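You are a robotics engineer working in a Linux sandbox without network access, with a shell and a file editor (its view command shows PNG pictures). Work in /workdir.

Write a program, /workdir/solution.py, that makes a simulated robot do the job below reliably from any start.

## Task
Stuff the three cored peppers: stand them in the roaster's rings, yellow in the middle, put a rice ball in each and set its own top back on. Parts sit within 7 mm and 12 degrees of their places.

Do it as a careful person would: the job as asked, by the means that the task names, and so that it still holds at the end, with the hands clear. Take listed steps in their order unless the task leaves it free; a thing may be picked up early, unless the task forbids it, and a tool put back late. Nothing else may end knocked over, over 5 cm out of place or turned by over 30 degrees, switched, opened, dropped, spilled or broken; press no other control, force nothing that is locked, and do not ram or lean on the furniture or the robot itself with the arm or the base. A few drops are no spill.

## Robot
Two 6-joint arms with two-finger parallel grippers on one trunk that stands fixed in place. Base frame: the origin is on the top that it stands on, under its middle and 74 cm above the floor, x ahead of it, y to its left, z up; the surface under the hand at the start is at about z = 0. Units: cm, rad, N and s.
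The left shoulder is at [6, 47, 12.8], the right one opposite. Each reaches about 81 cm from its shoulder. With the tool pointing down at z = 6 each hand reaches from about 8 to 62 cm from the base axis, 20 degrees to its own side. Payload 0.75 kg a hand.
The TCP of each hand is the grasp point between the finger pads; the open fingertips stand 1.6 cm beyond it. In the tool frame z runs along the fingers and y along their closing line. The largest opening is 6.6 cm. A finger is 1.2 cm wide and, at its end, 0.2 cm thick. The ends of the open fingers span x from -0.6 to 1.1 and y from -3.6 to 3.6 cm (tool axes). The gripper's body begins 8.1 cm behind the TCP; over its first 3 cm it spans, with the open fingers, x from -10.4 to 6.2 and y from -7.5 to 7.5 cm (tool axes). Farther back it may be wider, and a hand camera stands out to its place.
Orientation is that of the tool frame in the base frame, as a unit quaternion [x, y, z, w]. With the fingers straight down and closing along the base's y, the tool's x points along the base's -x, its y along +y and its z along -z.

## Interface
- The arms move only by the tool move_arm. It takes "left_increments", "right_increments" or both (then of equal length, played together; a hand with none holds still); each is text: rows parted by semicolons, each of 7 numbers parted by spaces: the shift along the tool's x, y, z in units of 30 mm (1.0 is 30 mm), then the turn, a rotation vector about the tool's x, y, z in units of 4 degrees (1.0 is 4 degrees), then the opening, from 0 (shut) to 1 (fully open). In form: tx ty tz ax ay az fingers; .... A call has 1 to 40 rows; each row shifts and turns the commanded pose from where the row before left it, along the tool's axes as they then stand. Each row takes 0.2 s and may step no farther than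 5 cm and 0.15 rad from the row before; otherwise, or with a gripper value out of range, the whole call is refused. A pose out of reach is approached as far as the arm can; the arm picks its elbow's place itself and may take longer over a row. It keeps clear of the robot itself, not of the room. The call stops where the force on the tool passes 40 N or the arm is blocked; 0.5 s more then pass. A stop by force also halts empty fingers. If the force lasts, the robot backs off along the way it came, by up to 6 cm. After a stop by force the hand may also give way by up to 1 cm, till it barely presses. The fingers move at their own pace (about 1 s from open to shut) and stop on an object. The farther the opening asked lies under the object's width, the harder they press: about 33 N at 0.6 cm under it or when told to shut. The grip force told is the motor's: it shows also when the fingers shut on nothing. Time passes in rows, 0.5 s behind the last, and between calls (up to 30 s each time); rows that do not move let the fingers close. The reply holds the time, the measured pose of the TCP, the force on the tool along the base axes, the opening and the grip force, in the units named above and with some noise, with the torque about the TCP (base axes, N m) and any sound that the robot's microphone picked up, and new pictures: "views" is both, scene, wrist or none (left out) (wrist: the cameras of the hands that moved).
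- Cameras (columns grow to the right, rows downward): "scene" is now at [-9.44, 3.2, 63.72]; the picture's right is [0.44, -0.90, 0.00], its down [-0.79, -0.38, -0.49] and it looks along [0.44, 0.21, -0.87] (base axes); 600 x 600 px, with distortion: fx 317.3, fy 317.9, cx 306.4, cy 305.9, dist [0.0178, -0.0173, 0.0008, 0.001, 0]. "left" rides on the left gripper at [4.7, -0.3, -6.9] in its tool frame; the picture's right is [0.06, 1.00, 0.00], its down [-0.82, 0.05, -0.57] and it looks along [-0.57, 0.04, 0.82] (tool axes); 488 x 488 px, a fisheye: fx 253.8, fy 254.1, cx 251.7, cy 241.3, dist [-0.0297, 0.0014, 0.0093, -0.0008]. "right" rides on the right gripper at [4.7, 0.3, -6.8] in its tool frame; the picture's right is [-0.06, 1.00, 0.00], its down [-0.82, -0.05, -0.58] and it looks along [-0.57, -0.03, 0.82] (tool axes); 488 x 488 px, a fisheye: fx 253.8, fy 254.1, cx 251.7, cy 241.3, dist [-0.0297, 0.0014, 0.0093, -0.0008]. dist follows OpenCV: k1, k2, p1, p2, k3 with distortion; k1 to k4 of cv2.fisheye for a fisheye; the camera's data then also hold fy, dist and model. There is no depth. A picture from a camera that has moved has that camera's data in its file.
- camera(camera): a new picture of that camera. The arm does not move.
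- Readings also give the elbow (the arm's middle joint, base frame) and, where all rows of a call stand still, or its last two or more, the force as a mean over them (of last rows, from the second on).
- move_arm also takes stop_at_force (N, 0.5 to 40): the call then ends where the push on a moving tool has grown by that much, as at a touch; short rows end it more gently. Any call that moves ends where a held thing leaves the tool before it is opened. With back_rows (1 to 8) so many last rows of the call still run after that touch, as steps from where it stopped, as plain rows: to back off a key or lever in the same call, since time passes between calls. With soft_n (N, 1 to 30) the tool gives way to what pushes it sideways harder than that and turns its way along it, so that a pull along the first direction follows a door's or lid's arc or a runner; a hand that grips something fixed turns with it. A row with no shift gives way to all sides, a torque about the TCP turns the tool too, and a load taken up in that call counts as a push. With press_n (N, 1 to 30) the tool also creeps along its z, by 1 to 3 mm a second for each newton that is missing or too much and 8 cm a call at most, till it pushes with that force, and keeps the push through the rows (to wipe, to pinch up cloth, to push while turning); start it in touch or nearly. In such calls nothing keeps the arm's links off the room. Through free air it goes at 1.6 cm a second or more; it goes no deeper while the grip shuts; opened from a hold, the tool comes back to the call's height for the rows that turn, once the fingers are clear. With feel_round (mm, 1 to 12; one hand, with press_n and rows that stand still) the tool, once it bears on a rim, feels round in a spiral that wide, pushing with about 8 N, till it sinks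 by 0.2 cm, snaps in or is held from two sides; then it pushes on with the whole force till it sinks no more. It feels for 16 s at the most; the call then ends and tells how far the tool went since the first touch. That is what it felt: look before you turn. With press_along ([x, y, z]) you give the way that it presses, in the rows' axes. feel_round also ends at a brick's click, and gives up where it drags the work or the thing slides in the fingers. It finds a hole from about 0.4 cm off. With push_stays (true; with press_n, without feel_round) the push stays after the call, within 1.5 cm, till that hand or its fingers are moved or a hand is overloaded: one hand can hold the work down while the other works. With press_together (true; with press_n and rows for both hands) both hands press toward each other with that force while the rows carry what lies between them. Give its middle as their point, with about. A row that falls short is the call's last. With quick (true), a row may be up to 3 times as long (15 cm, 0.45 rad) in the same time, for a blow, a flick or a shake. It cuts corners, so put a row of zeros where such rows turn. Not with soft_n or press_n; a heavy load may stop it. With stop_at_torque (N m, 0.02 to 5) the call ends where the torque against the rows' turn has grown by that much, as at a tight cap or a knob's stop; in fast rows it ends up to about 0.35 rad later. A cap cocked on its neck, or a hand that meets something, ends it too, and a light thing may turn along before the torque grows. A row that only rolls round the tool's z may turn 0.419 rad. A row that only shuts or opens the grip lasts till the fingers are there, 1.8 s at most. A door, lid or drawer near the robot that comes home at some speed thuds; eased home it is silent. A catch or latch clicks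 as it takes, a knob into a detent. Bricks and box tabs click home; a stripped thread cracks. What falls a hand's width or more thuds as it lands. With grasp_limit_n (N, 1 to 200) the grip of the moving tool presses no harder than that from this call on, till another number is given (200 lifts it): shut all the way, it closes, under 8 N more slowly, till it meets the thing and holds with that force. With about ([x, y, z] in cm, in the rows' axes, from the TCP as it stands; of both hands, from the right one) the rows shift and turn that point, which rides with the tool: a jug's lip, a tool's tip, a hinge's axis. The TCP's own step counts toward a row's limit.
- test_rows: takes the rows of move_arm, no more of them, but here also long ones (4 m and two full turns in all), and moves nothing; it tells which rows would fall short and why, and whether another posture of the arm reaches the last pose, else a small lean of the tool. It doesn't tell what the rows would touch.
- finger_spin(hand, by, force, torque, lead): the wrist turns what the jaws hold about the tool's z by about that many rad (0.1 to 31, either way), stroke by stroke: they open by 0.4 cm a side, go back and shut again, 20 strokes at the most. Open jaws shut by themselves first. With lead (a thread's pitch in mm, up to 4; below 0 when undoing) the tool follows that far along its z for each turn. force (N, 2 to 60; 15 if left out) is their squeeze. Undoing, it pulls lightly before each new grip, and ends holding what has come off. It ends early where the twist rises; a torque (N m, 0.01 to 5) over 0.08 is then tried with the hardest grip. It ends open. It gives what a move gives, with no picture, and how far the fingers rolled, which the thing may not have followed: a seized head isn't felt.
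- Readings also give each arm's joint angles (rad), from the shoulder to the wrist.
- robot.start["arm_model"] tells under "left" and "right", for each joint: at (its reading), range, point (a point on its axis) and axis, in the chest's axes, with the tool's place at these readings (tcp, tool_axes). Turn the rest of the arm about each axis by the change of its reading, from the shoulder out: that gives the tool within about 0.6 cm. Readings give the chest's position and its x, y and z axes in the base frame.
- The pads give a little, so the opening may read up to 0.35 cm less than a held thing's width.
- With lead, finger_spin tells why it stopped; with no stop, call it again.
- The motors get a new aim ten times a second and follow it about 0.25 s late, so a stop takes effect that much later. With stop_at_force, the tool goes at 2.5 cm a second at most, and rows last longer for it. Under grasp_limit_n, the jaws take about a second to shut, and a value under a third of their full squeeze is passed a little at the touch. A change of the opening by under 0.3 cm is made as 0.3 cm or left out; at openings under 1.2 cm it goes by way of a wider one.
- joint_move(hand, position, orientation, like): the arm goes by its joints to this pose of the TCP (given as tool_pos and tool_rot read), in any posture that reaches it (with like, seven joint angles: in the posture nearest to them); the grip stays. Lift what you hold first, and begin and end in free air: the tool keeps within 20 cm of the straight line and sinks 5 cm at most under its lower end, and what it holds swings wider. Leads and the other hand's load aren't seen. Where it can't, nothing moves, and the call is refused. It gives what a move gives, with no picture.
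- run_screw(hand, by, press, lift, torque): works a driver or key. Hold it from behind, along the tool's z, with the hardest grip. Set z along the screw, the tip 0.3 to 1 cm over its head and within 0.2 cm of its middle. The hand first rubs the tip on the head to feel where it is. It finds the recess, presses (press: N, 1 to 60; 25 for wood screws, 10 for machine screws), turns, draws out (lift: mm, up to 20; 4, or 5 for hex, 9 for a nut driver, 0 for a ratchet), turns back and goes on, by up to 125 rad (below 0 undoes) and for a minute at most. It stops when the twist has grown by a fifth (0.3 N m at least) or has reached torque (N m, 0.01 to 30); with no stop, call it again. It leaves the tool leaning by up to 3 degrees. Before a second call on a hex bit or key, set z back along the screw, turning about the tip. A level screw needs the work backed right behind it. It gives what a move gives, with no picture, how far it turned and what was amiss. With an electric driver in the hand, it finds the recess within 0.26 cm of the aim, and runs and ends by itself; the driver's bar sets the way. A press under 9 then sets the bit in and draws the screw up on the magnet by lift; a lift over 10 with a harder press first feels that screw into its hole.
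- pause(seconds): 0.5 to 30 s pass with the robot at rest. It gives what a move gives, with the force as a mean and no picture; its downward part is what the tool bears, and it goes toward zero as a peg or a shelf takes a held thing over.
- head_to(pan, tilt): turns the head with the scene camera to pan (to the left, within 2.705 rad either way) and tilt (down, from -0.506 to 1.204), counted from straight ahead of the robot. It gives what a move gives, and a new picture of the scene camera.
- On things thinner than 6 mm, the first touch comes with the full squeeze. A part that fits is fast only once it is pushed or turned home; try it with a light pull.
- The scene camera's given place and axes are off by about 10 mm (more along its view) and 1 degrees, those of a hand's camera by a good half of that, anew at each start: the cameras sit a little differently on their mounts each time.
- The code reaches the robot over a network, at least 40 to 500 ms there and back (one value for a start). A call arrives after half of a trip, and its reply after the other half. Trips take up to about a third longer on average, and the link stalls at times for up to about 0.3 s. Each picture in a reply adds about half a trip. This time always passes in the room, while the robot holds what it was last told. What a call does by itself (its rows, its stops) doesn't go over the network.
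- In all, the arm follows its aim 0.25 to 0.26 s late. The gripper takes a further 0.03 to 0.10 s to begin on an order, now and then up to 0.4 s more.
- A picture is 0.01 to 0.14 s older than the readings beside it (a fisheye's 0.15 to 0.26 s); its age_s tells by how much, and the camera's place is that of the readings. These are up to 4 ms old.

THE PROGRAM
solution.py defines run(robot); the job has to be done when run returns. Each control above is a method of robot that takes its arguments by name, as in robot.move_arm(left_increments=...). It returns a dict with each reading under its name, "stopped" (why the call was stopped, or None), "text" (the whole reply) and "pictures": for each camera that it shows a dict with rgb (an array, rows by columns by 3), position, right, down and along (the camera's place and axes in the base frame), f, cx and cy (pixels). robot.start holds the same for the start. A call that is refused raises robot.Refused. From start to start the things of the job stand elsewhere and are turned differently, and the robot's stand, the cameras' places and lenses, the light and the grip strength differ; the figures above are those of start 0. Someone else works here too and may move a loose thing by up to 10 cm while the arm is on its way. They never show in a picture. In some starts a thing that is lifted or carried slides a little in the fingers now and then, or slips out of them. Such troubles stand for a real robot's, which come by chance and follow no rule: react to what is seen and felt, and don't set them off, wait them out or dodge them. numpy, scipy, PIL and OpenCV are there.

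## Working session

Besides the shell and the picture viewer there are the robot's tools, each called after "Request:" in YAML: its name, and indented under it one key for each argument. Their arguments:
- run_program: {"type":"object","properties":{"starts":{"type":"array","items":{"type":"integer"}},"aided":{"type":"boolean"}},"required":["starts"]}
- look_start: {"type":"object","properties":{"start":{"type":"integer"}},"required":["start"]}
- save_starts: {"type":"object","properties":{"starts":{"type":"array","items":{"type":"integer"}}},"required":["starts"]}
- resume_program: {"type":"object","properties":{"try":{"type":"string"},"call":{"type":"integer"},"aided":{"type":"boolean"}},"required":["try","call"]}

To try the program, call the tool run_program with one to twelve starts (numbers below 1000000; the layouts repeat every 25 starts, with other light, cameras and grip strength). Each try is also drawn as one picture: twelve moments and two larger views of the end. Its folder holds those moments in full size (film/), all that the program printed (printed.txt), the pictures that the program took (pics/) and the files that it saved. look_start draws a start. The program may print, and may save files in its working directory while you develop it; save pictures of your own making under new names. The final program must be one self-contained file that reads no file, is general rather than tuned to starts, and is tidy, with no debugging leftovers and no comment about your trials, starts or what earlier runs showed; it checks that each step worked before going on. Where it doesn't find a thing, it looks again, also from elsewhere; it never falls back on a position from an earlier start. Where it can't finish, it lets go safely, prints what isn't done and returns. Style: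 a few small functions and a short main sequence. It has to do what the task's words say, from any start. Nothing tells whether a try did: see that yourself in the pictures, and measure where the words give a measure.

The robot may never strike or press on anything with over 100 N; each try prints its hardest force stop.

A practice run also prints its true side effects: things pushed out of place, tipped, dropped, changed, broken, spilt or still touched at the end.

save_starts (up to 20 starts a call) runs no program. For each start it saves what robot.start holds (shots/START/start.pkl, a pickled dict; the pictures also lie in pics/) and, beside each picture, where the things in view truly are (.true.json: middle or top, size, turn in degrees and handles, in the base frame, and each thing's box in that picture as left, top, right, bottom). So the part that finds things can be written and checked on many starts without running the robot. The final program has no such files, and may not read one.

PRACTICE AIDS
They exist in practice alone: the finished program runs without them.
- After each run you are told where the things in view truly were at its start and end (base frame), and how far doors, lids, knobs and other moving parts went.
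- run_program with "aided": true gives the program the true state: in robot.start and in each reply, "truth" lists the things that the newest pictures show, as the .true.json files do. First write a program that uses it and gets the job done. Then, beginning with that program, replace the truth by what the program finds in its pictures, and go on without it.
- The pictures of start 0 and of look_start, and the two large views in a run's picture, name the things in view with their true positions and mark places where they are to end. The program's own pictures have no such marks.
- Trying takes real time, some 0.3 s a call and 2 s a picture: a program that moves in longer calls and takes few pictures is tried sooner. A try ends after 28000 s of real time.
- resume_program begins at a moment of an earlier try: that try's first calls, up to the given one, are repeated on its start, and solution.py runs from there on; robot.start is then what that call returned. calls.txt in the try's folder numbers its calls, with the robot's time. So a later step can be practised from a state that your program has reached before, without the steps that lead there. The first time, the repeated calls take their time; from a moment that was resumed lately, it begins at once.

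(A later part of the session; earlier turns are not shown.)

```bash
cd /workdir; cat dev/src/a_geom.py dev/src/b_kin.py dev/src/c_things.py
```

```text
"""Stuff three cored peppers, working with the left arm and the camera on its hand.

The arm's readings are some degrees off, so a round of pictures first calibrates arm and camera.
Every thing is measured by fitting the outline of its known shape to the pictures.
Lengths are in cm, angles in rad, and poses are 4 x 4 matrices in the base frame.
"""
import itertools

import cv2
import numpy as np
from numpy.linalg import inv, norm
from scipy.ndimage import gaussian_filter, gaussian_filter1d
from scipy.spatial.transform import Rotation

DEG = np.pi / 180
X, Y, Z = 0, 1, 2


class Trouble(Exception):
    """A step did not work out; the table has to be looked over before going on."""


# ---------------------------------------------------------------- poses

def shift(x=0.0, y=0.0, z=0.0):
    offset = np.stack(np.broadcast_arrays(x, y, z), -1)
    pose = np.tile(np.eye(4), offset.shape[:-1] + (1, 1))
    pose[..., :3, 3] = offset
    return pose


def turn(axis, angle):
    i, j = (axis + 1) % 3, (axis + 2) % 3
    pose = np.tile(np.eye(4), np.shape(angle) + (1, 1))
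    pose[..., i, i] = pose[..., j, j] = np.cos(angle)
    pose[..., j, i] = np.sin(angle)
    pose[..., i, j] = -pose[..., j, i]
    return pose


def twist(step):
    """The pose that shifts by step[:3] and turns by the rotation vector step[3:]."""
    pose = shift(*step[:3])
    pose[:3, :3] = Rotation.from_rotvec(step[3:]).as_matrix()
    return pose


def step_between(start, end):
    """Shift and rotation vector from one pose to another, in the axes of the first."""
    change = inv(start) @ end
    return np.r_[change[:3, 3], Rotation.from_matrix(change[:3, :3]).as_rotvec()]


def moved(pose, points):
    return points @ np.swapaxes(pose[..., :3, :3], -1, -2) + pose[..., None, :3, 3]


def tilt_of(pose):
    return np.arccos(np.clip(pose[..., 2, 2], -1, 1))


def yaw_of(pose):
    return np.arctan2(pose[1, 0] - pose[0, 1], pose[0, 0] + pose[1, 1])


def grid(*axes):
    """All combinations of the given values, one array for each axis."""
    return [a.ravel() for a in np.meshgrid(*axes, indexing='ij')]


def sigmoid(x):
    return 1 / (1 + np.exp(-np.clip(x, -30, 30)))


# ---------------------------------------------------------------- convex solids

DIRECTIONS = np.array([d for d in itertools.product((-1, 0, 1), repeat=3) if any(d)])
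DIRECTIONS = DIRECTIONS / norm(DIRECTIONS, axis=1, keepdims=True)


def solid(points, pose=np.eye(4)):
    """The bounding planes of a convex solid round points that are given in a pose's frame."""
    normals = DIRECTIONS @ pose[:3, :3].T
    return np.c_[normals, (moved(pose, points) @ normals.T).max(0)].astype(np.float32)


def box(xs, ys, zs):
    return np.stack(grid(xs, ys, zs), 1)


def drum(radius, zs):
    angle, z = grid(np.arange(16) * np.pi / 8, zs)
    return np.c_[radius * np.cos(angle), radius * np.sin(angle), z]


def distance(points, solids):
    """How far points are from the nearest of the solids (never too large a figure)."""
    flat = points.reshape(-1, 3).T.astype(np.float32)
    gap = np.full(flat.shape[1], np.inf, np.float32)
    for planes in solids:
        np.minimum(gap, (planes[:, :3] @ flat - planes[:, 3:]).max(0), out=gap)
    return gap.reshape(points.shape[:-1])


def crosses(eye, points, planes, beyond=False):
    """Whether the sight lines to these points (or also beyond them) pass through a solid."""
    slope = (points - eye) @ planes[:, :3].T
    reach = (planes[:, 3] - planes[:, :3] @ eye) / np.where(abs(slope) < 1e-9, 1e-9, slope)
    enter = np.where(slope <= -1e-9, reach, 0).max(-1)
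    leave = np.where(slope > -1e-9, reach, np.inf).min(-1)
    return (enter < leave) & (leave > 0) & (beyond | (enter < 1))


def rod(start, end, radius, count):
    """A row of spheres (x, y, z, radius)."""
    return np.c_[np.linspace(start, end, count), np.full(count, radius)]


# ---------------------------------------------------------------- the left arm's geometry

SHOULDER = np.array([6.0, 47.0, 12.8])
UPPER_ARM = np.array([5.96, 0.0, 30.01])
FOREARM, HAND = 30.0, 19.97
LOWEST = np.array([-2.0, -1.7, 0.6, -2.6, 0.25, -2.95])
HIGHEST = np.array([2.2, 1.15, 3.0, 2.6, 2.12, 2.95])
FULL_OPENING = 6.6
PAD = np.array([0.28, 0.0, 0.9])
DOWN = turn(Y, np.pi)


def link_poses(joints):
    """Poses of upper arm, forearm and tool."""
    q = np.moveaxis(joints, -1, 0)
    upper = shift(*SHOULDER) @ turn(Z, -q[0]) @ turn(Y, q[1])
    fore = upper @ shift(*UPPER_ARM) @ turn(Y, q[2])
    wrist = fore @ shift(z=FOREARM) @ turn(Z, -q[3]) @ turn(Y, q[4])
    return upper, fore, wrist @ turn(Z, -q[5]) @ shift(z=HAND)


def tool_pose(joints):
    return link_poses(joints)[2]


def joints_for(tool):
    """Elbow-up joint angles for tool poses; out of reach the elbow comes out straight."""
    x, y, z = np.moveaxis(tool[..., :3, 3] - HAND * tool[..., :3, 2] - SHOULDER, -1, 0)
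    upper, bend = norm(UPPER_ARM), np.arctan2(UPPER_ARM[0], UPPER_ARM[2])
    span = np.sqrt(x * x + y * y + z * z)
    lean = np.arctan2(np.hypot(x, y), z)
    near = lean - np.arccos(np.clip((upper ** 2 + span ** 2 - FOREARM ** 2) / (2 * upper * span), -1, 1))
    far = lean + np.arccos(np.clip((FOREARM ** 2 + span ** 2 - upper ** 2) / (2 * FOREARM * span), -1, 1))
    waist = -np.arctan2(y, x)
    w = turn(Y, -far) @ turn(Z, waist) @ tool
    return np.stack([waist, near - bend, far - near + bend, -np.arctan2(w[..., 1, 2], w[..., 0, 2]),
                     tilt_of(w), -np.arctan2(w[..., 2, 1], -w[..., 2, 0])], -1)


def within_limits(joints):
    return ((joints > LOWEST) & (joints < HIGHEST)).all(-1)


class Calibration:
    """How the arm and its camera truly lie: joint offsets, sag, the arm's footing and the camera's mount."""
    SPREAD = np.r_[[0.015] * 3, 0.05, 0.02, 0.05, [0.007] * 4, 0.3, [0.006] * 2, [0.4, 0.4, 0.8], [0.01] * 3]

    def __init__(self, values=np.zeros(19)):
        self.values = values
        self.offsets, self.sag = values[:6], values[6:10]
        self.footing = shift(*SHOULDER) @ twist(np.r_[0, 0, values[10:13], 0]) @ shift(*-SHOULDER)
        self.mount = twist(values[13:])

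    def joint_errors(self, joints):
        q = np.moveaxis(joints, -1, 0)
        fore = q[1] + q[2]
        hand = np.sin(fore) * np.cos(q[4]) + np.cos(fore) * np.cos(q[3]) * np.sin(q[4])
        elbow = np.sin(fore) + 0.3 * hand
        loads = [np.sin(q[1] + 0.2) + 0.7 * elbow, elbow, np.sin(fore) * np.sin(q[3]) * np.sin(q[4]),
                 np.sin(fore) * np.cos(q[3]) * np.cos(q[4]) + np.cos(fore) * np.sin(q[4])]
        errors = np.zeros_like(joints) + self.offsets
        errors[..., 1:5] += np.stack(loads, -1) * self.sag
        return errors

    def links(self, joints):
        return [self.footing @ pose for pose in link_poses(joints + self.joint_errors(joints))]

    def tool(self, joints):
        return self.links(joints)[2]

    def joints(self, tool):
        true = joints_for(inv(self.footing) @ tool)
        return true - self.joint_errors(true - self.joint_errors(true))


OWN_BASE = [solid(drum(11, (0, 2.5)), shift(*SHOULDER[:2])), solid(drum(7.8, (0, 16)), shift(*SHOULDER[:2])),
            solid(box((-14, 0), (40, 54), (0, 8)))]
HEAD_POLE = solid(drum(5.5, (0, 80)))
UPPER_ARM_SPHERES = np.r_[rod((0, 0, 10), (0, 0, 24), 2.8, 4), rod((1, 0, 29), UPPER_ARM, 4.2, 2)]
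FOREARM_SPHERES = rod((0, 0, 5), (0, 0, FOREARM), 3.6, 7)
GRIPPER_SPHERES = np.r_[rod((0, -6.1, -8.5), (0, 6.1, -8.5), 1.9, 7),
                        rod((4.9, 0, -8.2), (3.5, 0, -10.5), 1.6, 2),
                        rod((-1.8, 0, -11.4), (0, 0, -HAND), 3.5, 4),
                        rod((-9, -0.8, -11.6), (-9, 0.8, -11.6), 2.8, 2),
                        rod((-6, 0, -12), (-6, 0, -12), 2.4, 1)]


def finger_corners(opening, back):
    """Corners of both fingers' cross-sections this far back from their tips: side, section, corner, xyz."""
    back = np.asarray(back, float)[:, None]
    inner = opening / 2 + 0.09 * back
    outer = inner + np.minimum(0.2 + 0.39 * back, 2.3)
    half = np.minimum(0.55 + 0.35 * back, 2.6)
    x, y = PAD[X] + half * [1, 1, -1, -1], np.where([True, False, False, True], inner, outer)
    return np.stack([np.stack(np.broadcast_arrays(x, side * y, 1.6 - back), -1) for side in (-1, 1)])


def hand_spheres(opening):
    """Spheres in the tool frame that outline gripper and fingers."""
    corners = finger_corners(opening, [0, 1.2, 2.6, 4.2, 6])
    points = np.r_[corners.reshape(-1, 3), corners[:, 2:, 1:3].mean(2).reshape(-1, 3)]
    return np.r_[GRIPPER_SPHERES, np.c_[points, np.zeros(len(points))]]


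# ---------------------------------------------------------------- the things

COLOURS = ('yellow', 'red', 'green')
PEPPER_HEIGHT, BALL_RADIUS, BALL_SEAT = 5.5, 1.68, 2.35
RING_SPACING, RING_RADIUS, RING_HEIGHT, PAN_FLOOR = 8.22, 3.37, 3.06, 0.4
PAN_HALF, PAN_CORNER, PAN_HEIGHT = np.array([13.71, 5.37]), 1.78, 2.02


def lobed(radii, heights, lobes=(), rows=22, columns=96):
    """Surface points of a body with this profile and a four-lobed section, notched on its x and y axes."""
    along = np.r_[0, np.cumsum(np.hypot(np.diff(radii), np.diff(heights)))]
    s, angle = grid(np.linspace(0, along[-1], rows), np.arange(columns) * 2 * np.pi / columns)
    r = np.interp(s, along, radii) * (1 + sum(c * np.cos(4 * (k + 1) * angle) for k, c in enumerate(lobes)))
    return np.c_[r * np.cos(angle), r * np.sin(angle), np.interp(s, along, heights)]


def pan_outline():
    angle = np.arange(4)[:, None] * np.pi / 2 + np.linspace(0, np.pi / 2, 8)
    corners = np.array([[1, 1], [-1, 1], [-1, -1], [1, -1]])[:, None] * (PAN_HALF - PAN_CORNER)
    loop = (corners + PAN_CORNER * np.stack([np.cos(angle), np.sin(angle)], -1)).reshape(-1, 2)
    loop = np.r_[loop, loop[:1]]
    along = np.r_[0, np.cumsum(norm(np.diff(loop, axis=0), axis=1))]
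    s = np.linspace(0, along[-1], 96, endpoint=False)
    return np.c_[np.interp(s, along, loop[:, 0]), np.interp(s, along, loop[:, 1]), np.full(96, PAN_HEIGHT)]


PEPPER_LOBES = (-0.05, -0.011, -0.003, -0.003)
ARC = np.linspace(0, np.pi, 19)
SURFACE = {
    'pepper': lobed([1.53, 1.8, 2.04, 2.26, 2.4, 2.52, 2.63, 2.7, 2.78, 2.83],
                    [0, 0.15, 0.4, 0.8, 1.4, 2.2, 3, 4, 4.8, PEPPER_HEIGHT], PEPPER_LOBES, 28),
    'top': lobed([2.7, 2.74, 2.67, 2.47, 2.14, 1.8], [0, 0.36, 0.79, 1.12, 1.32, 1.44],
                 (-0.057, -0.014, -0.006, -0.003), 12),
    'ball': lobed(BALL_RADIUS * np.sin(ARC), -1.76 * np.cos(ARC), rows=30, columns=64),
    'roaster': np.r_[pan_outline(), pan_outline() * [1, 1, 0]]}
STEM = drum(0.95, (1.4, 3.9))
INNER_RIM = lobed([2.83, 2.83], [PEPPER_HEIGHT] * 2, PEPPER_LOBES, 1, 48)
INNER_RIM[:, :2] *= 1 - 0.445 / norm(INNER_RIM[:, :2], axis=1, keepdims=True)
RINGS = [lobed([RING_RADIUS] * 2, [RING_HEIGHT] * 2, (), 1, 40) + [k * RING_SPACING, 0, 0] for k in (-1, 0, 1)]
MIDDLE = {'pepper': 3.0, 'top': 0.7, 'ball': 0.0, 'roaster': 1.5}


class Thing:
    """A pepper, top, rice ball or the roaster. The frame is at its foot, a ball's at its middle."""

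    def __init__(self, kind, colour, pose):
        self.kind, self.colour, self.pose = kind, colour, pose
        self.sure = False
        self.name = {'ball': 'rice ball', 'roaster': 'roaster'}.get(kind, f'{colour} {kind}')

    @property
    def middle(self):
        return (self.pose @ [0, 0, MIDDLE[self.kind], 1])[:3]

    @property
    def body(self):
        return solid(SURFACE[self.kind][::3], self.pose)

    @property
    def solids(self):
        extra = {'top': STEM, 'roaster': np.concatenate(RINGS) * 1.04}
        return [self.body] + ([solid(extra[self.kind], self.pose)] if self.kind in extra else [])
```

```bash
cd /workdir; cat dev/src/d_see.py
```

```text
# ---------------------------------------------------------------- pictures

def project(picture, points):
    """Pixels of points that are given in the camera's own axes."""
    x, y, z = np.moveaxis(points, -1, 0)
    k = picture['dist']
    if picture['model'] == 'fisheye':
        r = np.hypot(x, y) + 1e-9
        angle = np.arctan2(r, z)
        a2 = np.minimum(angle * angle, 2)
        scale = angle * (1 + a2 * (k[0] + a2 * (k[1] + a2 * (k[2] + a2 * k[3])))) / r
        x, y = x * scale, y * scale
    else:
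        x, y = x / np.maximum(z, 1e-3), y / np.maximum(z, 1e-3)
        r2 = np.minimum(x * x + y * y, 3)
        scale = 1 + r2 * (k[0] + r2 * (k[1] + r2 * k[4]))
        x, y = (x * scale + 2 * k[2] * x * y + k[3] * (r2 + 2 * x * x),
                y * scale + 2 * k[3] * x * y + k[2] * (r2 + 2 * y * y))
    return np.stack([picture['f'] * x + picture['cx'], picture['fy'] * y + picture['cy']], -1)


def told_pose(picture):
    pose = shift(*picture['position'])
    pose[:3, :3] = Rotation.from_matrix(np.transpose([picture[a] for a in ('right', 'down', 'along')])).as_matrix()
    return pose


def sample(image, pixels):
    """The image's values at these pixels; zero outside it."""
    flat = np.clip(pixels.reshape(-1, 2), -9, 9999).astype(np.float32)
    padded = np.concatenate([flat, np.zeros((-len(flat) % 256, 2), np.float32)]).reshape(-1, 256, 2)
    values = cv2.remap(image, padded, None, cv2.INTER_LINEAR).reshape(-1, *image.shape[2:])
    return values[:len(flat)].reshape(pixels.shape[:-1] + image.shape[2:])


def table_colour(pictures):
    """The usual colour of the table top in one camera's pictures; colours are judged against it."""
    spots = box(np.arange(8, 46.0), np.arange(-5, 34.0), (0,))
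    seen = np.concatenate([sample(p['rgb'].astype(np.float32), project(p, moved(inv(told_pose(p)), spots)))
                           for p in pictures])
    seen = seen[(seen[:, 1] > 35) & (seen.max(1) < 250)]
    warmth = np.log((seen[:, 0] + 2) / (seen[:, 2] + 2))
    usual = np.median(warmth)
    for _ in range(3):
        usual = np.median(warmth[abs(warmth - usual) < 0.3])
    seen = seen[abs(warmth - usual) < 0.15]
    return np.median(seen / seen[:, 1:2], 0)


def graininess(brightness):
    """Fine contrast that shows in every direction, as that of rice grains does and that of wires does not."""
    lines = [np.ones((1, 9)), np.ones((9, 1)), np.eye(7), np.eye(7)[::-1]]
    return np.min([cv2.morphologyEx(brightness, cv2.MORPH_CLOSE, k) - cv2.morphologyEx(brightness, cv2.MORPH_OPEN, k)
                   for k in (np.ascontiguousarray(k, np.uint8) for k in lines)], 0)


class View:
    """A picture, where it was taken from, and how much each pixel looks like each kind of thing."""

    def __init__(self, picture, table, joints, width, calibration):
        self.picture, self.joints, self.width = picture, joints, width
        self.on_hand = picture['model'] == 'fisheye'
        self.told = told_pose(picture)
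        self.nudge = np.zeros(6)
        self.rgb = rgb = cv2.GaussianBlur(picture['rgb'].astype(np.float32), (0, 0), 0.7) / table
        r, g, b = cv2.split(rgb)
        u, v = np.log((r + 2) / (g + 2)), np.log((b + 2) / (g + 2))
        self.brightness, self.blueness = np.log(rgb.mean(2) + 12), v - u
        self.tones = cv2.merge([0.35 * self.brightness, 2 * u, 2 * v])
        grains = sigmoid((graininess(self.brightness) - 0.07) / 0.015) * sigmoid((0.2 - v + u) / 0.05)
        disc = cv2.getStructuringElement(cv2.MORPH_ELLIPSE, (11, 11) if self.on_hand else (7, 7))
        grains = cv2.morphologyEx(cv2.medianBlur(grains * sigmoid((u + 0.2) / 0.04), 3), cv2.MORPH_CLOSE, disc)
        self.likeness = {
            'red': sigmoid((u - 0.5 + 0.1 * v) / 0.07),
            'yellow': sigmoid((-v - 0.55) / 0.07) * sigmoid((u + 0.17) / 0.04) * sigmoid((0.6 - u) / 0.05),
            'green': sigmoid((-u - 0.28 - 0.25 * np.maximum(v, -0.2)) / 0.04) * sigmoid((0.15 - v) / 0.06),
            'blue': sigmoid((v - u - 0.75) / 0.08) * sigmoid((v - 0.3) / 0.05),
            'rice': cv2.morphologyEx(grains, cv2.MORPH_OPEN, disc[1:-1, 1:-1])}
        self.likeness['table'] = sigmoid((0.13 - np.hypot(u, v)) / 0.02)
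        self.shade = {'red': r - g, 'yellow': g - b, 'blue': b - r}
        self.place(calibration)

    def mounting(self, calibration):
        """The hand camera's pose in the tool frame."""
        return inv(tool_pose(self.joints)) @ self.told @ calibration.mount

    def pose_by(self, calibration):
        pose = calibration.tool(self.joints) @ self.mounting(calibration) if self.on_hand else self.told
        return pose @ twist(self.nudge)

    def place(self, calibration):
        """Work out the camera's pose and which pixels the arm itself covers."""
        self.pose = self.pose_by(calibration)
        self.eye, self.inverse = self.pose[:3, 3], inv(self.pose)
        size = self.brightness.shape[0]
        self.free = np.zeros((size, size), np.float32)
        cv2.circle(self.free, (size // 2, size // 2), int(size * (0.53 if self.on_hand else 1)), 1, -1)
        upper, fore, tool = calibration.links(self.joints)
        links = [(upper, np.r_[UPPER_ARM_SPHERES, rod((0, 0, 0), (0, 0, 27), 3.5, 10)])]
        if not self.on_hand:
            links += [(fore, FOREARM_SPHERES), (tool, GRIPPER_SPHERES)]
        for pose, spheres in links:
            for sphere in spheres:
                self.cover(moved(pose, DIRECTIONS * (sphere[3] + 2) + sphere[:3]), 1)
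        for finger in finger_corners(self.width, np.linspace(0, 8, 9)):
            for piece in zip(finger, finger[1:]):
                self.cover(moved(tool, np.concatenate(piece)), 7)
        self.free[:4] = self.free[-28:] = self.free[:, :4] = self.free[:, -4:] = 0

    def cover(self, points, border):
        if (moved(self.inverse, points)[:, 2] > 0.2).all():
            hull = cv2.convexHull(np.clip(self.pixels(points), -3000, 3000).astype(np.int32))
            cv2.fillConvexPoly(self.free, hull, 0)
            cv2.polylines(self.free, [hull], True, 0, border)

    def pixels(self, points):
        return project(self.picture, moved(self.inverse, points))

    def sees(self, points, solids=()):
        seen = sample(self.free, self.pixels(points)) > 0.99
        for planes in [*OWN_BASE[:2], *solids]:
            seen[seen] = ~crosses(self.eye, points[seen], planes)
        return seen


# ---------------------------------------------------------------- fitting outlines

def outward(pixels, span):
    """Outward normals of a closed curve in a picture."""
    along = np.roll(pixels, -span, 0) - np.roll(pixels, span, 0)
    normals = np.c_[along[:, 1], -along[:, 0]] / (norm(along, axis=1, keepdims=True) + 1e-9)
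    return normals * np.sign(np.sum(normals * (pixels - pixels.mean(0))))


def outlines(view, thing):
    """The curves that a thing shows from this view, as (cue, points in its own frame, normals in the picture)."""
    def curve(cue, points, keep=slice(None), span=1):
        return cue, points[keep], outward(view.pixels(moved(thing.pose, points)), span)[keep]

    eye = (inv(thing.pose) @ view.pose)[:3, 3]
    surface = SURFACE[thing.kind]
    if thing.kind == 'roaster':
        rim = surface[:len(surface) // 2]
        far_side = (outward(rim[:, :2], 1) * (eye - rim)[:, :2]).sum(1) < 0.25 * eye[2]
        return [curve('blue', rim, far_side)] + [curve('wire', ring) for ring in RINGS]
    pixels = view.pixels(moved(thing.pose, surface))
    x, y = (pixels - (pixels.min(0) + pixels.max(0)) / 2).T
    sector = ((np.arctan2(y, x) / np.pi + 1) * (16 if thing.kind == 'ball' else 36)).astype(int)
    order = np.argsort(sector * 1e7 + x * x + y * y)
    curves = [curve(thing.colour, surface[order[np.diff(sector[order], append=-1) != 0]], span=2)]
    if thing.kind == 'pepper' and eye[2] - PEPPER_HEIGHT > 0.35 * norm(eye) and norm(eye) < 32:
        curves.append(curve('hollow', INNER_RIM))
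    return curves


def edge_strength(view, cue, lines):
    """Along search lines that run outward: how much each spot looks like the edge, and a sharper measure."""
    def slope(image, sigma, order=1):
        return gaussian_filter1d(sample(image, lines), sigma, axis=1, order=order)

    if cue == 'wire':
        strength = 70 * slope(view.blueness, 3, 2)
        return strength, strength
    if cue == 'hollow':
        return 14 * slope(view.brightness, 2), slope(view.brightness, 1.5)
    if cue in view.shade:
        return -7.5 * slope(view.likeness[cue], 3), -slope(view.shade[cue], 1.5)
    # Grains are patchy and green skin mirrors the table: take the best edge just beyond where they show.
    if cue == 'rice':
        contrast, likeness = 14 * norm(slope(view.tones, 2.5), axis=2), slope(view.likeness[cue], 5, 0)
        inside = 0.5 + 0.5 * np.max([np.roll(likeness, k, 1) for k in (6, 14, 22)], 0)
        return 1.3 * contrast / (contrast + 0.5) * inside * (1 - np.roll(likeness, -10, 1)), contrast
    change, likeness = norm(slope(view.rgb, 1.8, 1), axis=2), slope(view.likeness[cue], 1.5, 0)
    contrast = 18 * change / (slope(view.rgb, 4, 0).mean(2) + 8)
    inside = np.max([np.roll(likeness, k, 1) * (1 - k / 70) for k in (4, 9, 15, 22)], 0)
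    return 1.5 * contrast / (contrast + 0.7) * inside * (1 - np.roll(likeness, -4, 1)), change


class Match:
    """Where the outline of a thing is found in a view, looking up to reach cm from where it is expected."""

    def __init__(self, view, thing, others, reach):
        self.view, self.thing = view, thing
        self.points, self.normals, self.found, self.expected = np.zeros((0, 3)), np.zeros((0, 2)), np.zeros((0, 2)), 0
        offset = (view.inverse @ [*thing.middle, 1])[:3]
        if offset[2] < (0.1 if thing.kind == 'roaster' else 0.35) * norm(offset):
            return
        self.scale = view.picture['f'] / norm(offset)
        stride = max(0.5, 0.033 * self.scale)
        reach = max(int(reach * self.scale / stride), 4)
        window = 4 + reach // 5
        steps = np.arange(-reach - window - 24, reach + window + 25)
        curves = []
        for cue, points, normals in outlines(view, thing):
            keep = self.unhidden(moved(thing.pose, points), cue, others)
            if keep.sum() >= 6:
                pixels = view.pixels(moved(thing.pose, points[keep]))
                lines = pixels[:, None] + stride * steps[:, None] * normals[keep, None]
                strength, sharp = edge_strength(view, cue, lines)
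                strength = np.clip(strength, 0, 1) * (sample(view.free, lines) > 0.99)
                curves.append((points[keep], normals[keep], pixels, strength, sharp))
        if not curves:
            return
        points, normals, pixels, strength, sharp = map(np.concatenate, zip(*curves))
        rows = np.arange(len(points))
        shifts = np.stack(grid(*[np.linspace(-reach, reach, min(2 * reach + 1, 25))] * 2), 1)
        shifts = shifts[norm(shifts, axis=1) <= reach]
        along = np.rint(shifts @ normals.T).astype(int)
        agreement = gaussian_filter1d(strength, 1 + reach / 10, axis=1)[rows, along - steps[0]].sum(1)
        centre = along[np.argmax(agreement * (1 - 0.1 * (norm(shifts, axis=1) / reach) ** 2))]
        peak = np.argmax(strength * np.maximum(1 - ((steps - centre[:, None]) / (window + 1)) ** 4, 0), 1)
        good = strength[rows, peak] > 0.42
        peak = np.argmax(np.where(abs(steps - steps[peak, None]) <= 3, sharp, -np.inf), 1).clip(1, len(steps) - 2)
        a, b, c = (sharp[rows, peak + k] for k in (-1, 0, 1))
        spot = stride * (steps[peak] + np.clip(0.5 * (a - c) / np.minimum(a - 2 * b + c, -1e-9), -1, 1))
        self.points, self.normals, self.expected = points[good], normals[good], len(points)
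        self.found = (pixels + spot[:, None] * normals)[good]
        self.noise = 0.45 + self.scale * (0.06 if thing.kind == 'ball' else 0.012)

    def unhidden(self, points, cue, others):
        """Which points are in plain sight, and not in front of something of the same colour."""
        keep = self.view.sees(points)
        for other in others:
            for k, planes in enumerate(other.solids if other.kind != 'roaster' else [other.body]):
                alike = other.colour == cue and k == 0
                keep[keep] = ~crosses(self.view.eye, points[keep], planes, beyond=alike)
        if self.thing.kind == 'top':
            keep[keep] = ~crosses(self.view.eye, points[keep], self.thing.solids[1], beyond=True)
        return keep

    def linearised(self):
        """Misses in units of their noise, and their slopes for a twist of the thing and of the camera."""
        relative = self.view.inverse @ self.thing.pose
        seen = moved(relative, self.points)
        nudged = seen + 1e-4 * np.eye(4, 3)[:, None]
        across = ((project(self.view.picture, nudged) - self.found) * self.normals).sum(-1) / self.noise
        gradient = (across[:3] - across[3]).T / 1e-4
        own = gradient @ relative[:3, :3]
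        return across[3], np.c_[own, np.cross(self.points, own)], -np.c_[gradient, np.cross(seen, gradient)]

    def agreeing(self, slack=1):
        return np.exp(-0.5 * (self.linearised()[0] / (2 * slack)) ** 2).sum() if len(self.points) else 0.0


def matches(views, thing, things, reach):
    others = [t for t in things if t is not thing]
    return [m for m in (Match(view, thing, others, reach) for view in views) if m.expected]


def weights(misses, match, reach):
    """Outliers count less, the more so the narrower the search has become."""
    tolerance = max(1.5, 0.15 * reach * match.scale / match.noise)
    return 0.25 / tolerance / (1 + (misses / tolerance) ** 2)


def fit(thing, views, things, spread, reaches=(0.8, 0.4, 0.2, 0.15), slack=1):
    """Fit a thing's pose, which is known to within spread; gives the share of its outline that then agrees."""
    prior, stiffness, found = thing.pose, 1 / np.square(spread), []
    for reach in reaches:
        found = matches(views, thing, things, reach)
        for _ in range(3):
            normal, pull = np.diag(stiffness), stiffness * step_between(thing.pose, prior)
            for match in found:
                misses, slopes, _ = match.linearised()
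                weighted = slopes.T * weights(misses, match, reach)
                normal, pull = normal + weighted @ slopes, pull - weighted @ misses
            thing.pose = thing.pose @ twist(np.linalg.solve(normal, pull))
    return sum(m.agreeing(slack) for m in found) / (sum(m.expected for m in found) + 4 * len(views))


def agreement(views, things):
    found = [m for thing in things for m in matches(views, thing, things, 0.15)]
    return sum(m.agreeing() for m in found) / (sum(m.expected for m in found) + 1)


def grains_at(views, ball, solids):
    """Whether rice shows where a ball in a pepper should; None if no view looks in there."""
    points = ball.middle + drum(0.9, (1.3,))
    shown = [sample(view.likeness['rice'], view.pixels(points)).mean() for view in views
             if view.eye[2] - ball.middle[2] > 0.75 * norm(view.eye - ball.middle)
             and norm(view.eye - ball.middle) < 32 and view.sees(points, solids).all()]
    return bool(max(shown) > 0.25) if shown else None


RESTING = np.array([3, 3, 0.005, 0.0003, 0.0003, 0.5])
ANYHOW = np.array([2, 2, 2, 0.5, 0.5, 0.5])
BALL_ANYWHERE = np.array([1, 1, 1, 0.001, 0.001, 0.001])


def spread_of(thing):
    return {'roaster': RESTING, 'ball': BALL_ANYWHERE}.get(thing.kind, ANYHOW)


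def fingertip_misses(views):
    """A function that tells by how many pixels a calibration misses the corners of the open fingertips."""
    views = [view for view in views if view.on_hand]
    image = np.percentile([view.rgb.mean(2) for view in views], 70, axis=0).astype(np.float32)
    corners = np.array([[0.8, side * views[0].width / 2, 1.64] for side in (-1, 1)])

    def expected(calibration):
        return project(views[0].picture, moved(inv(views[0].mounting(calibration)), corners))

    found = []
    for inward, middle in zip((0.7, -0.7), expected(Calibration())):
        patch = middle + np.stack(grid(*[np.arange(-60, 60, 0.25)] * 2), 1)
        level = sample(image, patch)
        dark = patch[level < np.percentile(level, [4, 60]).mean()]
        found.append(dark[np.argmax(dark @ [inward, -1])])
    return lambda calibration: (expected(calibration) - found).ravel()


def calibrate(calibration, views, things, reaches):
    """Adjust the calibration, the things and (slightly) each view, till outlines and fingertips agree."""
    size = len(calibration.values)
    first_view = size + 6 * len(things)
    play = [[0.04] * 3 + [0.0025] * 3 if view.on_hand else [1.2] * 3 + [0.02] * 3 for view in views]
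    standing = [abs(t.pose[2, 3]) < 0.45 and tilt_of(t.pose) < 5 * DEG for t in things]
    spreads = [np.array([3, 3, 0.03, 0.01, 0.01, 0.5]) if flat and t.kind != 'roaster' else spread_of(t)
               for t, flat in zip(things, standing)]
    priors = [shift(*t.pose[:2, 3]) @ turn(Z, yaw_of(t.pose)) if flat else t.pose for t, flat in zip(things, standing)]
    stiffness = 1 / np.concatenate([Calibration.SPREAD, *spreads, *play]) ** 2
    tips = fingertip_misses(views)
    for reach in reaches:
        found = [m for thing in things for m in matches(views, thing, things, reach)]
        probes = [Calibration(calibration.values + 1e-4 * e) for e in np.eye(size)]
        levers = [np.transpose([step_between(view.pose, view.pose_by(p)) for p in probes]) / 1e-4 for view in views]
        tip_slopes = np.array([tips(p) - tips(calibration) for p in probes]) / 1e-4
        for _ in range(3):
            normal = np.diag(stiffness)
            pull = stiffness * np.concatenate([-calibration.values, *(step_between(t.pose, p) for t, p in zip(things, priors)),
                                               *(-view.nudge for view in views)])
            weighted = tip_slopes * 2 / (1 + (tips(calibration) / 5) ** 2)
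            normal[:size, :size] += weighted @ tip_slopes.T
            pull[:size] -= weighted @ tips(calibration)
            for match in found:
                misses, by_thing, by_camera = match.linearised()
                i, k = things.index(match.thing), views.index(match.view)
                slopes = np.c_[by_camera @ levers[k], by_thing, by_camera]
                columns = np.r_[:size, size + 6 * i:size + 6 * i + 6, first_view + 6 * k:first_view + 6 * k + 6]
                weighted = slopes.T * weights(misses, match, reach)
                normal[np.ix_(columns, columns)] += weighted @ slopes
                pull[columns] -= weighted @ misses
            step = np.linalg.solve(normal, pull)
            calibration = Calibration(calibration.values + step[:size])
            for thing, change in zip(things, step[size:first_view].reshape(-1, 6)):
                thing.pose = thing.pose @ twist(change)
            for view, change in zip(views, step[first_view:].reshape(-1, 6)):
                view.nudge = view.nudge + change
                view.place(calibration)
    return calibration


# ---------------------------------------------------------------- searching the table

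TABLE_X, TABLE_Y = np.arange(-4, 74, 0.8), np.arange(-22, 76, 0.8)


def votes(views, colours, heights, solids=()):
    """For each colour, how strongly the views agree that it fills each spot above the table."""
    spots = box(TABLE_X, TABLE_Y, heights).astype(np.float32)
    total, counts = np.full(len(spots), 0.6), {colour: np.zeros(len(spots)) for colour in colours}
    for view in views:
        pixels = view.pixels(spots)
        weight = view.sees(spots, solids) * np.minimum((30 / norm(spots - view.eye, axis=1)) ** 2, 1)
        total += weight
        for colour in colours:
            counts[colour] += weight * sample(view.likeness[colour], pixels)
    return {colour: (count / total).reshape(len(TABLE_X), len(TABLE_Y), -1) for colour, count in counts.items()}


def sight_roaster(views):
    """The roaster as the biggest blue patch on the table."""
    blue = votes(views, ['blue'], [1.0])['blue'][..., 0]
    _, labels, stats, _ = cv2.connectedComponentsWithStats((blue > 0.4 * blue.max()).astype(np.uint8))
    if len(stats) < 2 or stats[1:, 4].max() < 120:
        raise Trouble('the roaster is not in sight')
    i, j = np.nonzero(labels == 1 + np.argmax(stats[1:, 4]))
    (x, y), (length, width), angle = cv2.minAreaRect(np.c_[TABLE_X[i], TABLE_Y[j]].astype(np.float32))
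    return Thing('roaster', 'blue', shift(x, y) @ turn(Z, angle * DEG + (np.pi / 2 if width > length else 0)))


SEARCH_HEIGHTS = np.arange(-0.4, 9, 0.8)
SEARCH_SPOTS = box(TABLE_X, TABLE_Y, SEARCH_HEIGHTS)
GOOD_FIT = 0.5


def unexplained(vote, colour, things):
    """The middles of the strongest clumps of votes outside the known things of that colour."""
    outside = distance(SEARCH_SPOTS, [t.body for t in things if t.colour == colour]) > 0.3
    vote = gaussian_filter(vote ** 2 * outside.reshape(vote.shape), (1.6, 1.6, 1.0), mode='constant')
    spots = []
    while len(spots) < 4 and vote.max() > 0.05:
        i, j, k = np.unravel_index(np.argmax(vote), vote.shape)
        spots.append(np.array([TABLE_X[i], TABLE_Y[j], SEARCH_HEIGHTS[k]]))
        vote[np.hypot(TABLE_X[:, None] - TABLE_X[i], TABLE_Y - TABLE_Y[j]) < 3.2] = 0
    return spots


def attitudes(kind):
    """The ways a thing may stand or lie, the usual ones first."""
    around = turn(Z, np.arange(8) * 45 * DEG)
    odd = {'pepper': [*around @ turn(Y, 81 * DEG), *around[::2] @ turn(Y, 40 * DEG), *around[:2] @ DOWN],
           'top': [*around @ turn(Y, 135 * DEG)]}
    return [around[:2], odd[kind]] if kind in odd else [around[:1]]


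def best_views(views, spot, solids, count=5):
    rim = spot + 2 * DIRECTIONS
    worth = [view.sees(rim, solids).mean() ** 2 / norm(view.eye - spot) for view in views]
    return [views[k] for k in np.argsort(worth)[::-1][:count] if worth[k] > 0.004]


def possible(thing, things, slack):
    """Whether a thing could be where it was fitted: resting on something, and not inside another."""
    points = moved(thing.pose, np.r_[SURFACE[thing.kind], STEM[:32 * (thing.kind == 'top')] * [0.4, 0.4, 1]])
    rivals = [t.body for t in things if t.colour == thing.colour and t is not thing]
    highest_rest = 3.4 if any(t.kind == 'roaster' and distance(thing.middle, t.solids) < 5 for t in things) else 1.6
    return (-0.5 * slack < points[:, 2].min() < highest_rest + 3 * (thing.kind != 'pepper')
            and distance(points, rivals).min() > -0.7)


def search(kind, colour, spots, views, things, solids, slack):
    """The thing that fits best at any of these spots, or None."""
    best, best_share = None, GOOD_FIT
    for rarity, group in enumerate(attitudes(kind)):
        for spot in spots:
            near = best_views(views, spot, solids)
            if len(near) < 2 or distance(spot, [t.body for t in things if t.colour == colour]) < 0:
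                continue
            tries = [Thing(kind, colour, shift(*spot) @ a @ shift(z=-MIDDLE[kind])) for a in group]
            shares = [fit(t, near, things, spread_of(t), (1.5, 0.8), 3) for t in tries]
            for thing in [tries[k] for k in np.argsort(shares)[::-1][:3]]:
                reaches = np.maximum((0.8, 0.5, 0.3, 0.2), 0.2 * slack)
                share = fit(thing, near, things, spread_of(thing), reaches, slack) - 0.04 * rarity
                if share > best_share and possible(thing, things, slack):
                    best, best_share = thing, share
            if best_share > 0.76:
                return best
    return best


def search_all(views, things, solids, balls, slack=1):
    """These things together with whatever else of the job shows in the views."""
    things = list(things)
    vote = votes(views, [*COLOURS, 'rice'], SEARCH_HEIGHTS, solids)
    for kind, colour in [*itertools.product(('pepper', 'top'), COLOURS), *[('ball', 'rice')] * balls]:
        same = [t for t in things if t.colour == colour]
        if sum(t.kind == kind for t in same) < (balls if kind == 'ball' else 1):
            thing = search(kind, colour, unexplained(vote[colour], colour, things), views, things, solids, slack)
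            things += [thing] if thing else []
    return things


def bare_spots(views, solids):
    """A few roomy places on the bare table, in easy reach."""
    bare = gaussian_filter(votes(views, ['table'], [0.0])['table'][..., 0], 1) > 0.4
    spots = box(TABLE_X, TABLE_Y, (1.0,))
    room = np.minimum(0.8 * cv2.distanceTransform(bare.astype(np.uint8), cv2.DIST_L2, 5).ravel() + 3, distance(spots, solids))
    worth = np.minimum(room, 11) - 0.25 * abs(norm(spots[:, :2] - SHOULDER[:2], axis=1) - 38) - 9 * (room < 6.5)
    chosen = []
    for _ in range(3):
        chosen.append(spots[np.argmax(worth)])
        worth[norm(spots - chosen[-1], axis=1) < 8] = -99
    return [shift(*spot[:2]) for spot in chosen]


LEAFLET_HALF, LEAFLET_SLANT, LEAFLET_LEAN = 21.0, 28.2, 20 * DEG


def step_across(views, inner, outer):
    """How much warmer in colour than the inner points the outer ones are, over all views."""
    total = count = 0
    for view in views:
        pixels = view.pixels(np.stack([inner, outer]))
        seen = sample(view.free, pixels).min(0) > 0.99
        inside, outside = sample(view.blueness, pixels).clip(0, 0.7)
        total, count = total + (seen * (inside - outside).clip(-0.25, 0.25)).sum(-1), count + seen.sum(-1)
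    return total / (count + 10)


def find_wall(views, axis, places, stretch):
    """Where along an axis the table ends."""
    def edge(offset):
        return np.stack([box(*[[place + offset], stretch][::1 if axis == X else -1], (0,)) for place in places])

    return places[np.argmax(gaussian_filter1d(step_across(views, edge(0.7), edge(-0.7)), 1.5))]


def find_leaflet(views):
    """The pose of the standing leaflet's face, at the middle of its lower edge."""
    def border(inset):
        half = LEAFLET_HALF - inset
        return np.r_[box((0,), np.linspace(-19, 19, 14), (inset,)), box((0,), (-half, half), np.linspace(1, 26, 8)),
                     box((0,), np.linspace(-19, 19, 6), (LEAFLET_SLANT - inset,))]

    best = np.array([52.0, 16.0, 0.0])
    for step, counts in ((1.5, (8, 14, 4)), (0.5, (3, 3, 3))):
        tries = best + box(*[np.arange(-n, n + 1) for n in counts]) * step * [1, 1, 3 * DEG]
        poses = shift(tries[:, 0], tries[:, 1]) @ turn(Z, tries[:, 2]) @ turn(Y, LEAFLET_LEAN)
        k = np.argmax(step_across(views, moved(poses, border(step)), moved(poses, border(-step))))
        best = tries[k]
    return poses[k]


def find_room(views):
    """The walls and the leaflet, as solids."""
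    left = find_wall(views, Y, np.arange(52, 85, 0.2), np.arange(14, 66.0))
    back = find_wall(views, X, np.arange(60, 85, 0.2), np.arange(left - 24, left - 1))
    face = find_leaflet(views)
    tent = moved(turn(Y, -LEAFLET_LEAN), box((0, 19.3), (-LEAFLET_HALF, LEAFLET_HALF), (0,)))
    tent = np.r_[tent, box((0,), (-LEAFLET_HALF, LEAFLET_HALF), (LEAFLET_SLANT,))]
    return [solid(box((-99, 99), (left, 99), (-9, 99))), solid(box((back, 99), (-99, 99), (-9, 99))),
            solid(tent, face)]
```

```bash
cd /workdir; cat dev/src/e_free.py dev/src/f_arm.py
```

```text
# ---------------------------------------------------------------- keeping clear

def gap_of(spheres, pose, solids):
    return (distance(moved(pose, spheres[:, :3]), solids) - spheres[:, 3]).min(-1)


class Space:
    """What the arm has to keep clear of, with its fingers at some opening and perhaps a load."""

    def __init__(self, calibration, tall, low, opening, load=None):
        self.calibration, self.tall, self.load = calibration, tall, load
        self.solids = tall + low + OWN_BASE
        self.hand = hand_spheres(opening)
        self.hand[:, 3] += np.where(self.hand[:, 3] > 0, 0.6, 0.2)

    def clearance(self, joints):
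        """Room to spare in each posture; below zero where it is too tight or out of the joints' range."""
        gap = np.full(joints.shape[:-1], -9.0)
        usable = within_limits(joints)
        upper, fore, tool = self.calibration.links(joints[usable])
        gaps = [gap_of(UPPER_ARM_SPHERES, upper, self.tall) - 1, gap_of(FOREARM_SPHERES, fore, self.tall) - 1,
                gap_of(self.hand, tool, self.solids),
                gap_of(self.hand, inv(upper) @ tool, [solid(box((-2.5, 2.5), (-3.5, 3.5), (0, 32)))])]
        if self.load is not None:
            gaps.append(gap_of(self.load, tool, self.solids))
        gap[usable] = np.min(gaps, 0)
        return gap

    def route(self, start, goal):
        """A roomy joint path between two postures, straight or by two points in between."""
        rng = np.random.default_rng(0)
        t = np.linspace(0, 1, 31)[:, None]
        bends = np.stack([3 * t * (1 - t) ** 2, 3 * t ** 2 * (1 - t)])
        straight = start + t * (goal - start)
        ends = self.clearance(straight[[0, -1]])
        wanted = np.minimum(np.minimum(ends[0] + 12 * t[:, 0], ends[1] + 12 * (1 - t[:, 0])), 2.0)
        best, spread = np.zeros((2, 6)), np.array([0.25, 0.3, 0.3, 0.3, 0.4, 0.5])
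        for attempt in range(9):
            bulges = best + rng.normal(size=(60 if attempt else 1, 2, 6)) * spread * rng.uniform(0.1, 1, (1, 1, 1))
            bulges[0] = best
            paths = straight + (bulges[:, :, None] * bends).sum(1)
            lack = np.maximum(wanted - self.clearance(paths), 0)
            pick = np.argmin(lack.max(1) + lack.mean(1) + 0.15 * norm(bulges / spread, axis=(1, 2)))
            best = bulges[pick]
            if lack[pick].max() < (0.3 if attempt < 4 else 0.8):
                break
        if (self.clearance(paths[pick]) < min(ends.min(), 0) - 0.3).any():
            raise Trouble('no free way for the arm')
        return paths[pick]


def floor(height):
    return solid(box((-99, 99), (-99, 99), (-9, height)))


# ---------------------------------------------------------------- choosing grasps

BACK_OFF, LIFT = 4.5, 4.5
APPROACH_OPENING = {'pepper': 6.6, 'top': 3.0, 'ball': 4.8}
GRIP_FORCE = {'pepper': 6, 'top': 6, 'ball': 4}
GRIP_WIDTH = {'pepper': (4.3, 6.3), 'top': (0.6, 2.0), 'ball': (2.4, 3.7)}
LOAD_SPHERES = {'pepper': np.array([[0, 0, 2.3, 2.6], [0, 0, 3.9, 3.3]]),
                'top': np.c_[drum(1.7, (0.7,))[::2], np.full(8, 1.2)],
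                'ball': np.array([[0, 0, 0, 1.9]])}


def grasps_of(kind):
    """Tool poses in a thing's frame that grip it, and how much each is disliked."""
    heights, pitches, leans = {'pepper': ((4.3, 3.0), range(-170, 180, 10), (-16, -8, 0, 8, 16)),
                               'top': ((2.65,), range(-50, 60, 10), (0,)),
                               'ball': ((0.15,), range(-50, 60, 10), (0,))}[kind]
    height, around, pitch, lean = grid(heights, np.arange(0, 360, 15) * DEG, np.array(pitches) * DEG, np.array(leans) * DEG)
    poses = shift(z=height) @ turn(Z, around) @ turn(Y, pitch) @ turn(X, lean) @ DOWN @ shift(*-PAD)
    dislike = 3 * abs(lean) + heights[0] - height
    if kind == 'pepper':
        dislike += abs(np.sin(2 * around)) ** 0.5 * (0.8 + 2 * abs(np.sin(pitch)))
    return poses, dislike


def effort(space, tools):
    """How awkward it is to reach each tool pose, come and go; infinite where it cannot be done."""
    cost = np.full(tools.shape[:-2], np.inf)
    usable = within_limits(space.calibration.joints(tools))
    usable[usable] = (moved(tools[usable], space.hand[:, :3])[..., 2] - space.hand[:, 3]).min(-1) > 0.9
    tools = tools[usable]
    joints = space.calibration.joints(np.stack([tools, tools @ shift(z=-BACK_OFF), shift(z=LIFT) @ tools]))
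    gap = space.clearance(joints).min(0)
    margin = np.minimum(joints - LOWEST, HIGHEST - joints).min((0, 2))
    awkward = (((np.pi - tilt_of(tools)) / 0.7) ** 2 + 1.5 * np.exp(-gap.clip(0) / 0.6) + np.exp(-margin.clip(0) / 0.15)
               + 0.05 * joints[0, :, 5] ** 2)
    cost[usable] = np.where((gap > 0) & (abs(joints - joints[0]).max((0, 2)) < 0.7), awkward, np.inf)
    return cost


def best_transfer(space, thing, goals, goal_dislike, spurned):
    """The best grasp that can take the thing and also set it at one of the goals, with its cost."""
    grasps, dislike = grasps_of(thing.kind)
    cost = dislike + effort(space, thing.pose @ grasps)
    for tool in spurned:
        cost += 2 * np.exp(-norm((thing.pose @ grasps - tool)[:, :3] * [1, 1, 1, 0.2], axis=(1, 2)) ** 2 / 0.5)
    order = np.argsort(cost)[:min(np.isfinite(cost).sum(), 600)]
    best, best_cost = None, np.inf
    for first in range(0, len(order), 40):
        batch = order[first:first + 40]
        if cost[batch[0]] < best_cost:
            total = cost[batch] + (effort(space, goals @ grasps[batch, None]) + goal_dislike).min(1)
            if total.min() < best_cost:
                best, best_cost = grasps[batch[np.argmin(total)]], total.min()
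    return best, best_cost


CAMERA_ON_TOOL = np.array([4.75, -0.25, -6.75])


def viewpoint(space, joints, spot, used, holding):
    """A tool pose from which the hand camera has a clear look at a spot, from another side than before."""
    distance_, slant, side, roll = grid((16, 20, 26), np.array([20, 35, 50]) * DEG, *[np.arange(12) * np.pi / 6] * 2)
    eyes = shift(*spot) @ turn(Z, side) @ turn(Y, slant) @ turn(Z, roll) @ DOWN @ shift(z=-distance_)
    tools = eyes @ turn(Y, (0 if holding else 12) * DEG) @ shift(*-CAMERA_ON_TOOL)
    postures = space.calibration.joints(tools)
    cost = distance_ / 8 + 2 * slant + 0.4 * abs(postures - joints).sum(1)
    for view in used:
        cost += 4 * np.exp(-(norm(eyes[:, :3, 2] - (spot - view.eye) / norm(spot - view.eye), axis=1) / 0.6) ** 2)
    for planes in space.solids:
        if distance(spot, [planes]) > 0.5:
            cost += 5 * crosses(spot, eyes[:, :3, 3], planes)
    cost[space.clearance(postures) < 1.2] = np.inf
    if not np.isfinite(cost.min()):
        raise Trouble('no place to look from')
    return tools[np.argmin(cost)]


# ---------------------------------------------------------------- moving the arm

FRICTION_PLAY = np.array([0.003, 0.007, 0.005, 0.0035, 0.0035, 0.004])


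class Arm:
    """The left arm, led along joint paths with its friction allowed for."""

    def __init__(self, robot):
        self.robot, self.reply = robot, robot.start
        self.calibration = Calibration()
        self.opening = FULL_OPENING
        self.command, self.sense = self.joints, np.zeros(6)
        self.adrift = True

    @property
    def joints(self):
        return np.delete(self.reply['left_joint angles'], 2)

    @property
    def tool(self):
        return self.calibration.tool(self.joints)

    @property
    def width(self):
        return self.reply['left_grip_width']

    def rows(self, commands):
        poses = tool_pose(np.array([self.command, *commands]))
        steps = [step_between(a, b) / np.repeat([3, 4 * DEG], 3) for a, b in zip(poses, poses[1:])]
        return '; '.join(' '.join(f'{v:.5f}' for v in (*step, self.opening / FULL_OPENING)) for step in steps)

    def send(self, commands, **options):
        for first in range(0, len(commands), 40):
            part = commands[first:first + 40]
            self.reply = self.robot.move_arm(left_increments=self.rows(part), **options)
            self.command = part[-1]
            if self.reply['stopped']:
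                self.command, self.sense, self.adrift = self.joints, np.zeros(6), True
                raise Trouble(f'the arm stopped: {self.reply["stopped"]}')

    def follow(self, path, pace=2.5):
        """Go through these postures, at most pace cm a row; each joint is led by its friction's play."""
        here = self.joints
        bias = np.clip(self.command - here - FRICTION_PLAY * self.sense, -0.035, 0.035)
        path = np.array([here, *path])
        travel = np.maximum(norm(np.diff(tool_pose(path)[:, :3, 3], axis=0), axis=1) / pace,
                            abs(np.diff(path, axis=0)).sum(1) / (0.04 * pace))
        travel = np.r_[0, np.cumsum(travel + 1e-9)]
        marks = np.linspace(0, travel[-1], int(travel[-1]) + 2)
        commands = []
        for posture in np.stack([np.interp(marks[1:], travel, joint) for joint in path.T], 1):
            running = abs(posture - here) > 0.0012
            self.sense = np.where(running, np.sign(posture - here), self.sense)
            here = np.where(running, posture, here)
            commands.append(here + bias + FRICTION_PLAY * self.sense)
        self.send(commands + commands[-1:])

    def settle(self, tool, tries=4):
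        """Correct what friction has left between the tool and its goal."""
        for _ in range(tries):
            miss = step_between(self.tool, tool)
            if norm(miss[:3]) < 0.1 and norm(miss[3:]) < 0.8 * DEG:
                break
            self.follow([self.calibration.joints(tool)])

    def slide(self, tool, pace=1.0):
        """Move the tool in a straight line."""
        start = self.tool
        step = step_between(start, tool)
        self.follow(self.calibration.joints(np.array([start @ twist(step * t) for t in np.linspace(0.2, 1, 5)])), pace)

    def travel(self, tool, space, pace=2.5):
        """Move the tool to a pose by a free way."""
        if self.adrift and space.clearance(self.joints) > 1.5:
            self.anchor()
        self.follow(space.route(self.joints, self.calibration.joints(tool))[1:], pace)

    def anchor(self):
        """Set the robot's commanded pose to the present one; the rows only ever shift it."""
        here = self.joints
        pose = tool_pose(here)
        self.reply = self.robot.joint_move(hand='left', position=pose[:3, 3].tolist(),
                                           orientation=Rotation.from_matrix(pose[:3, :3]).as_quat().tolist(),
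                                           like=np.insert(here, 2, 0).tolist())
        self.command, self.sense, self.adrift = here, np.zeros(6), False

    def set_opening(self, opening, **options):
        self.opening = min(opening, FULL_OPENING)
        self.send([self.command] * 4, **options)

    def picture(self):
        self.send([self.command] * 2, views='wrist')
        return self.reply['pictures']['left']
```

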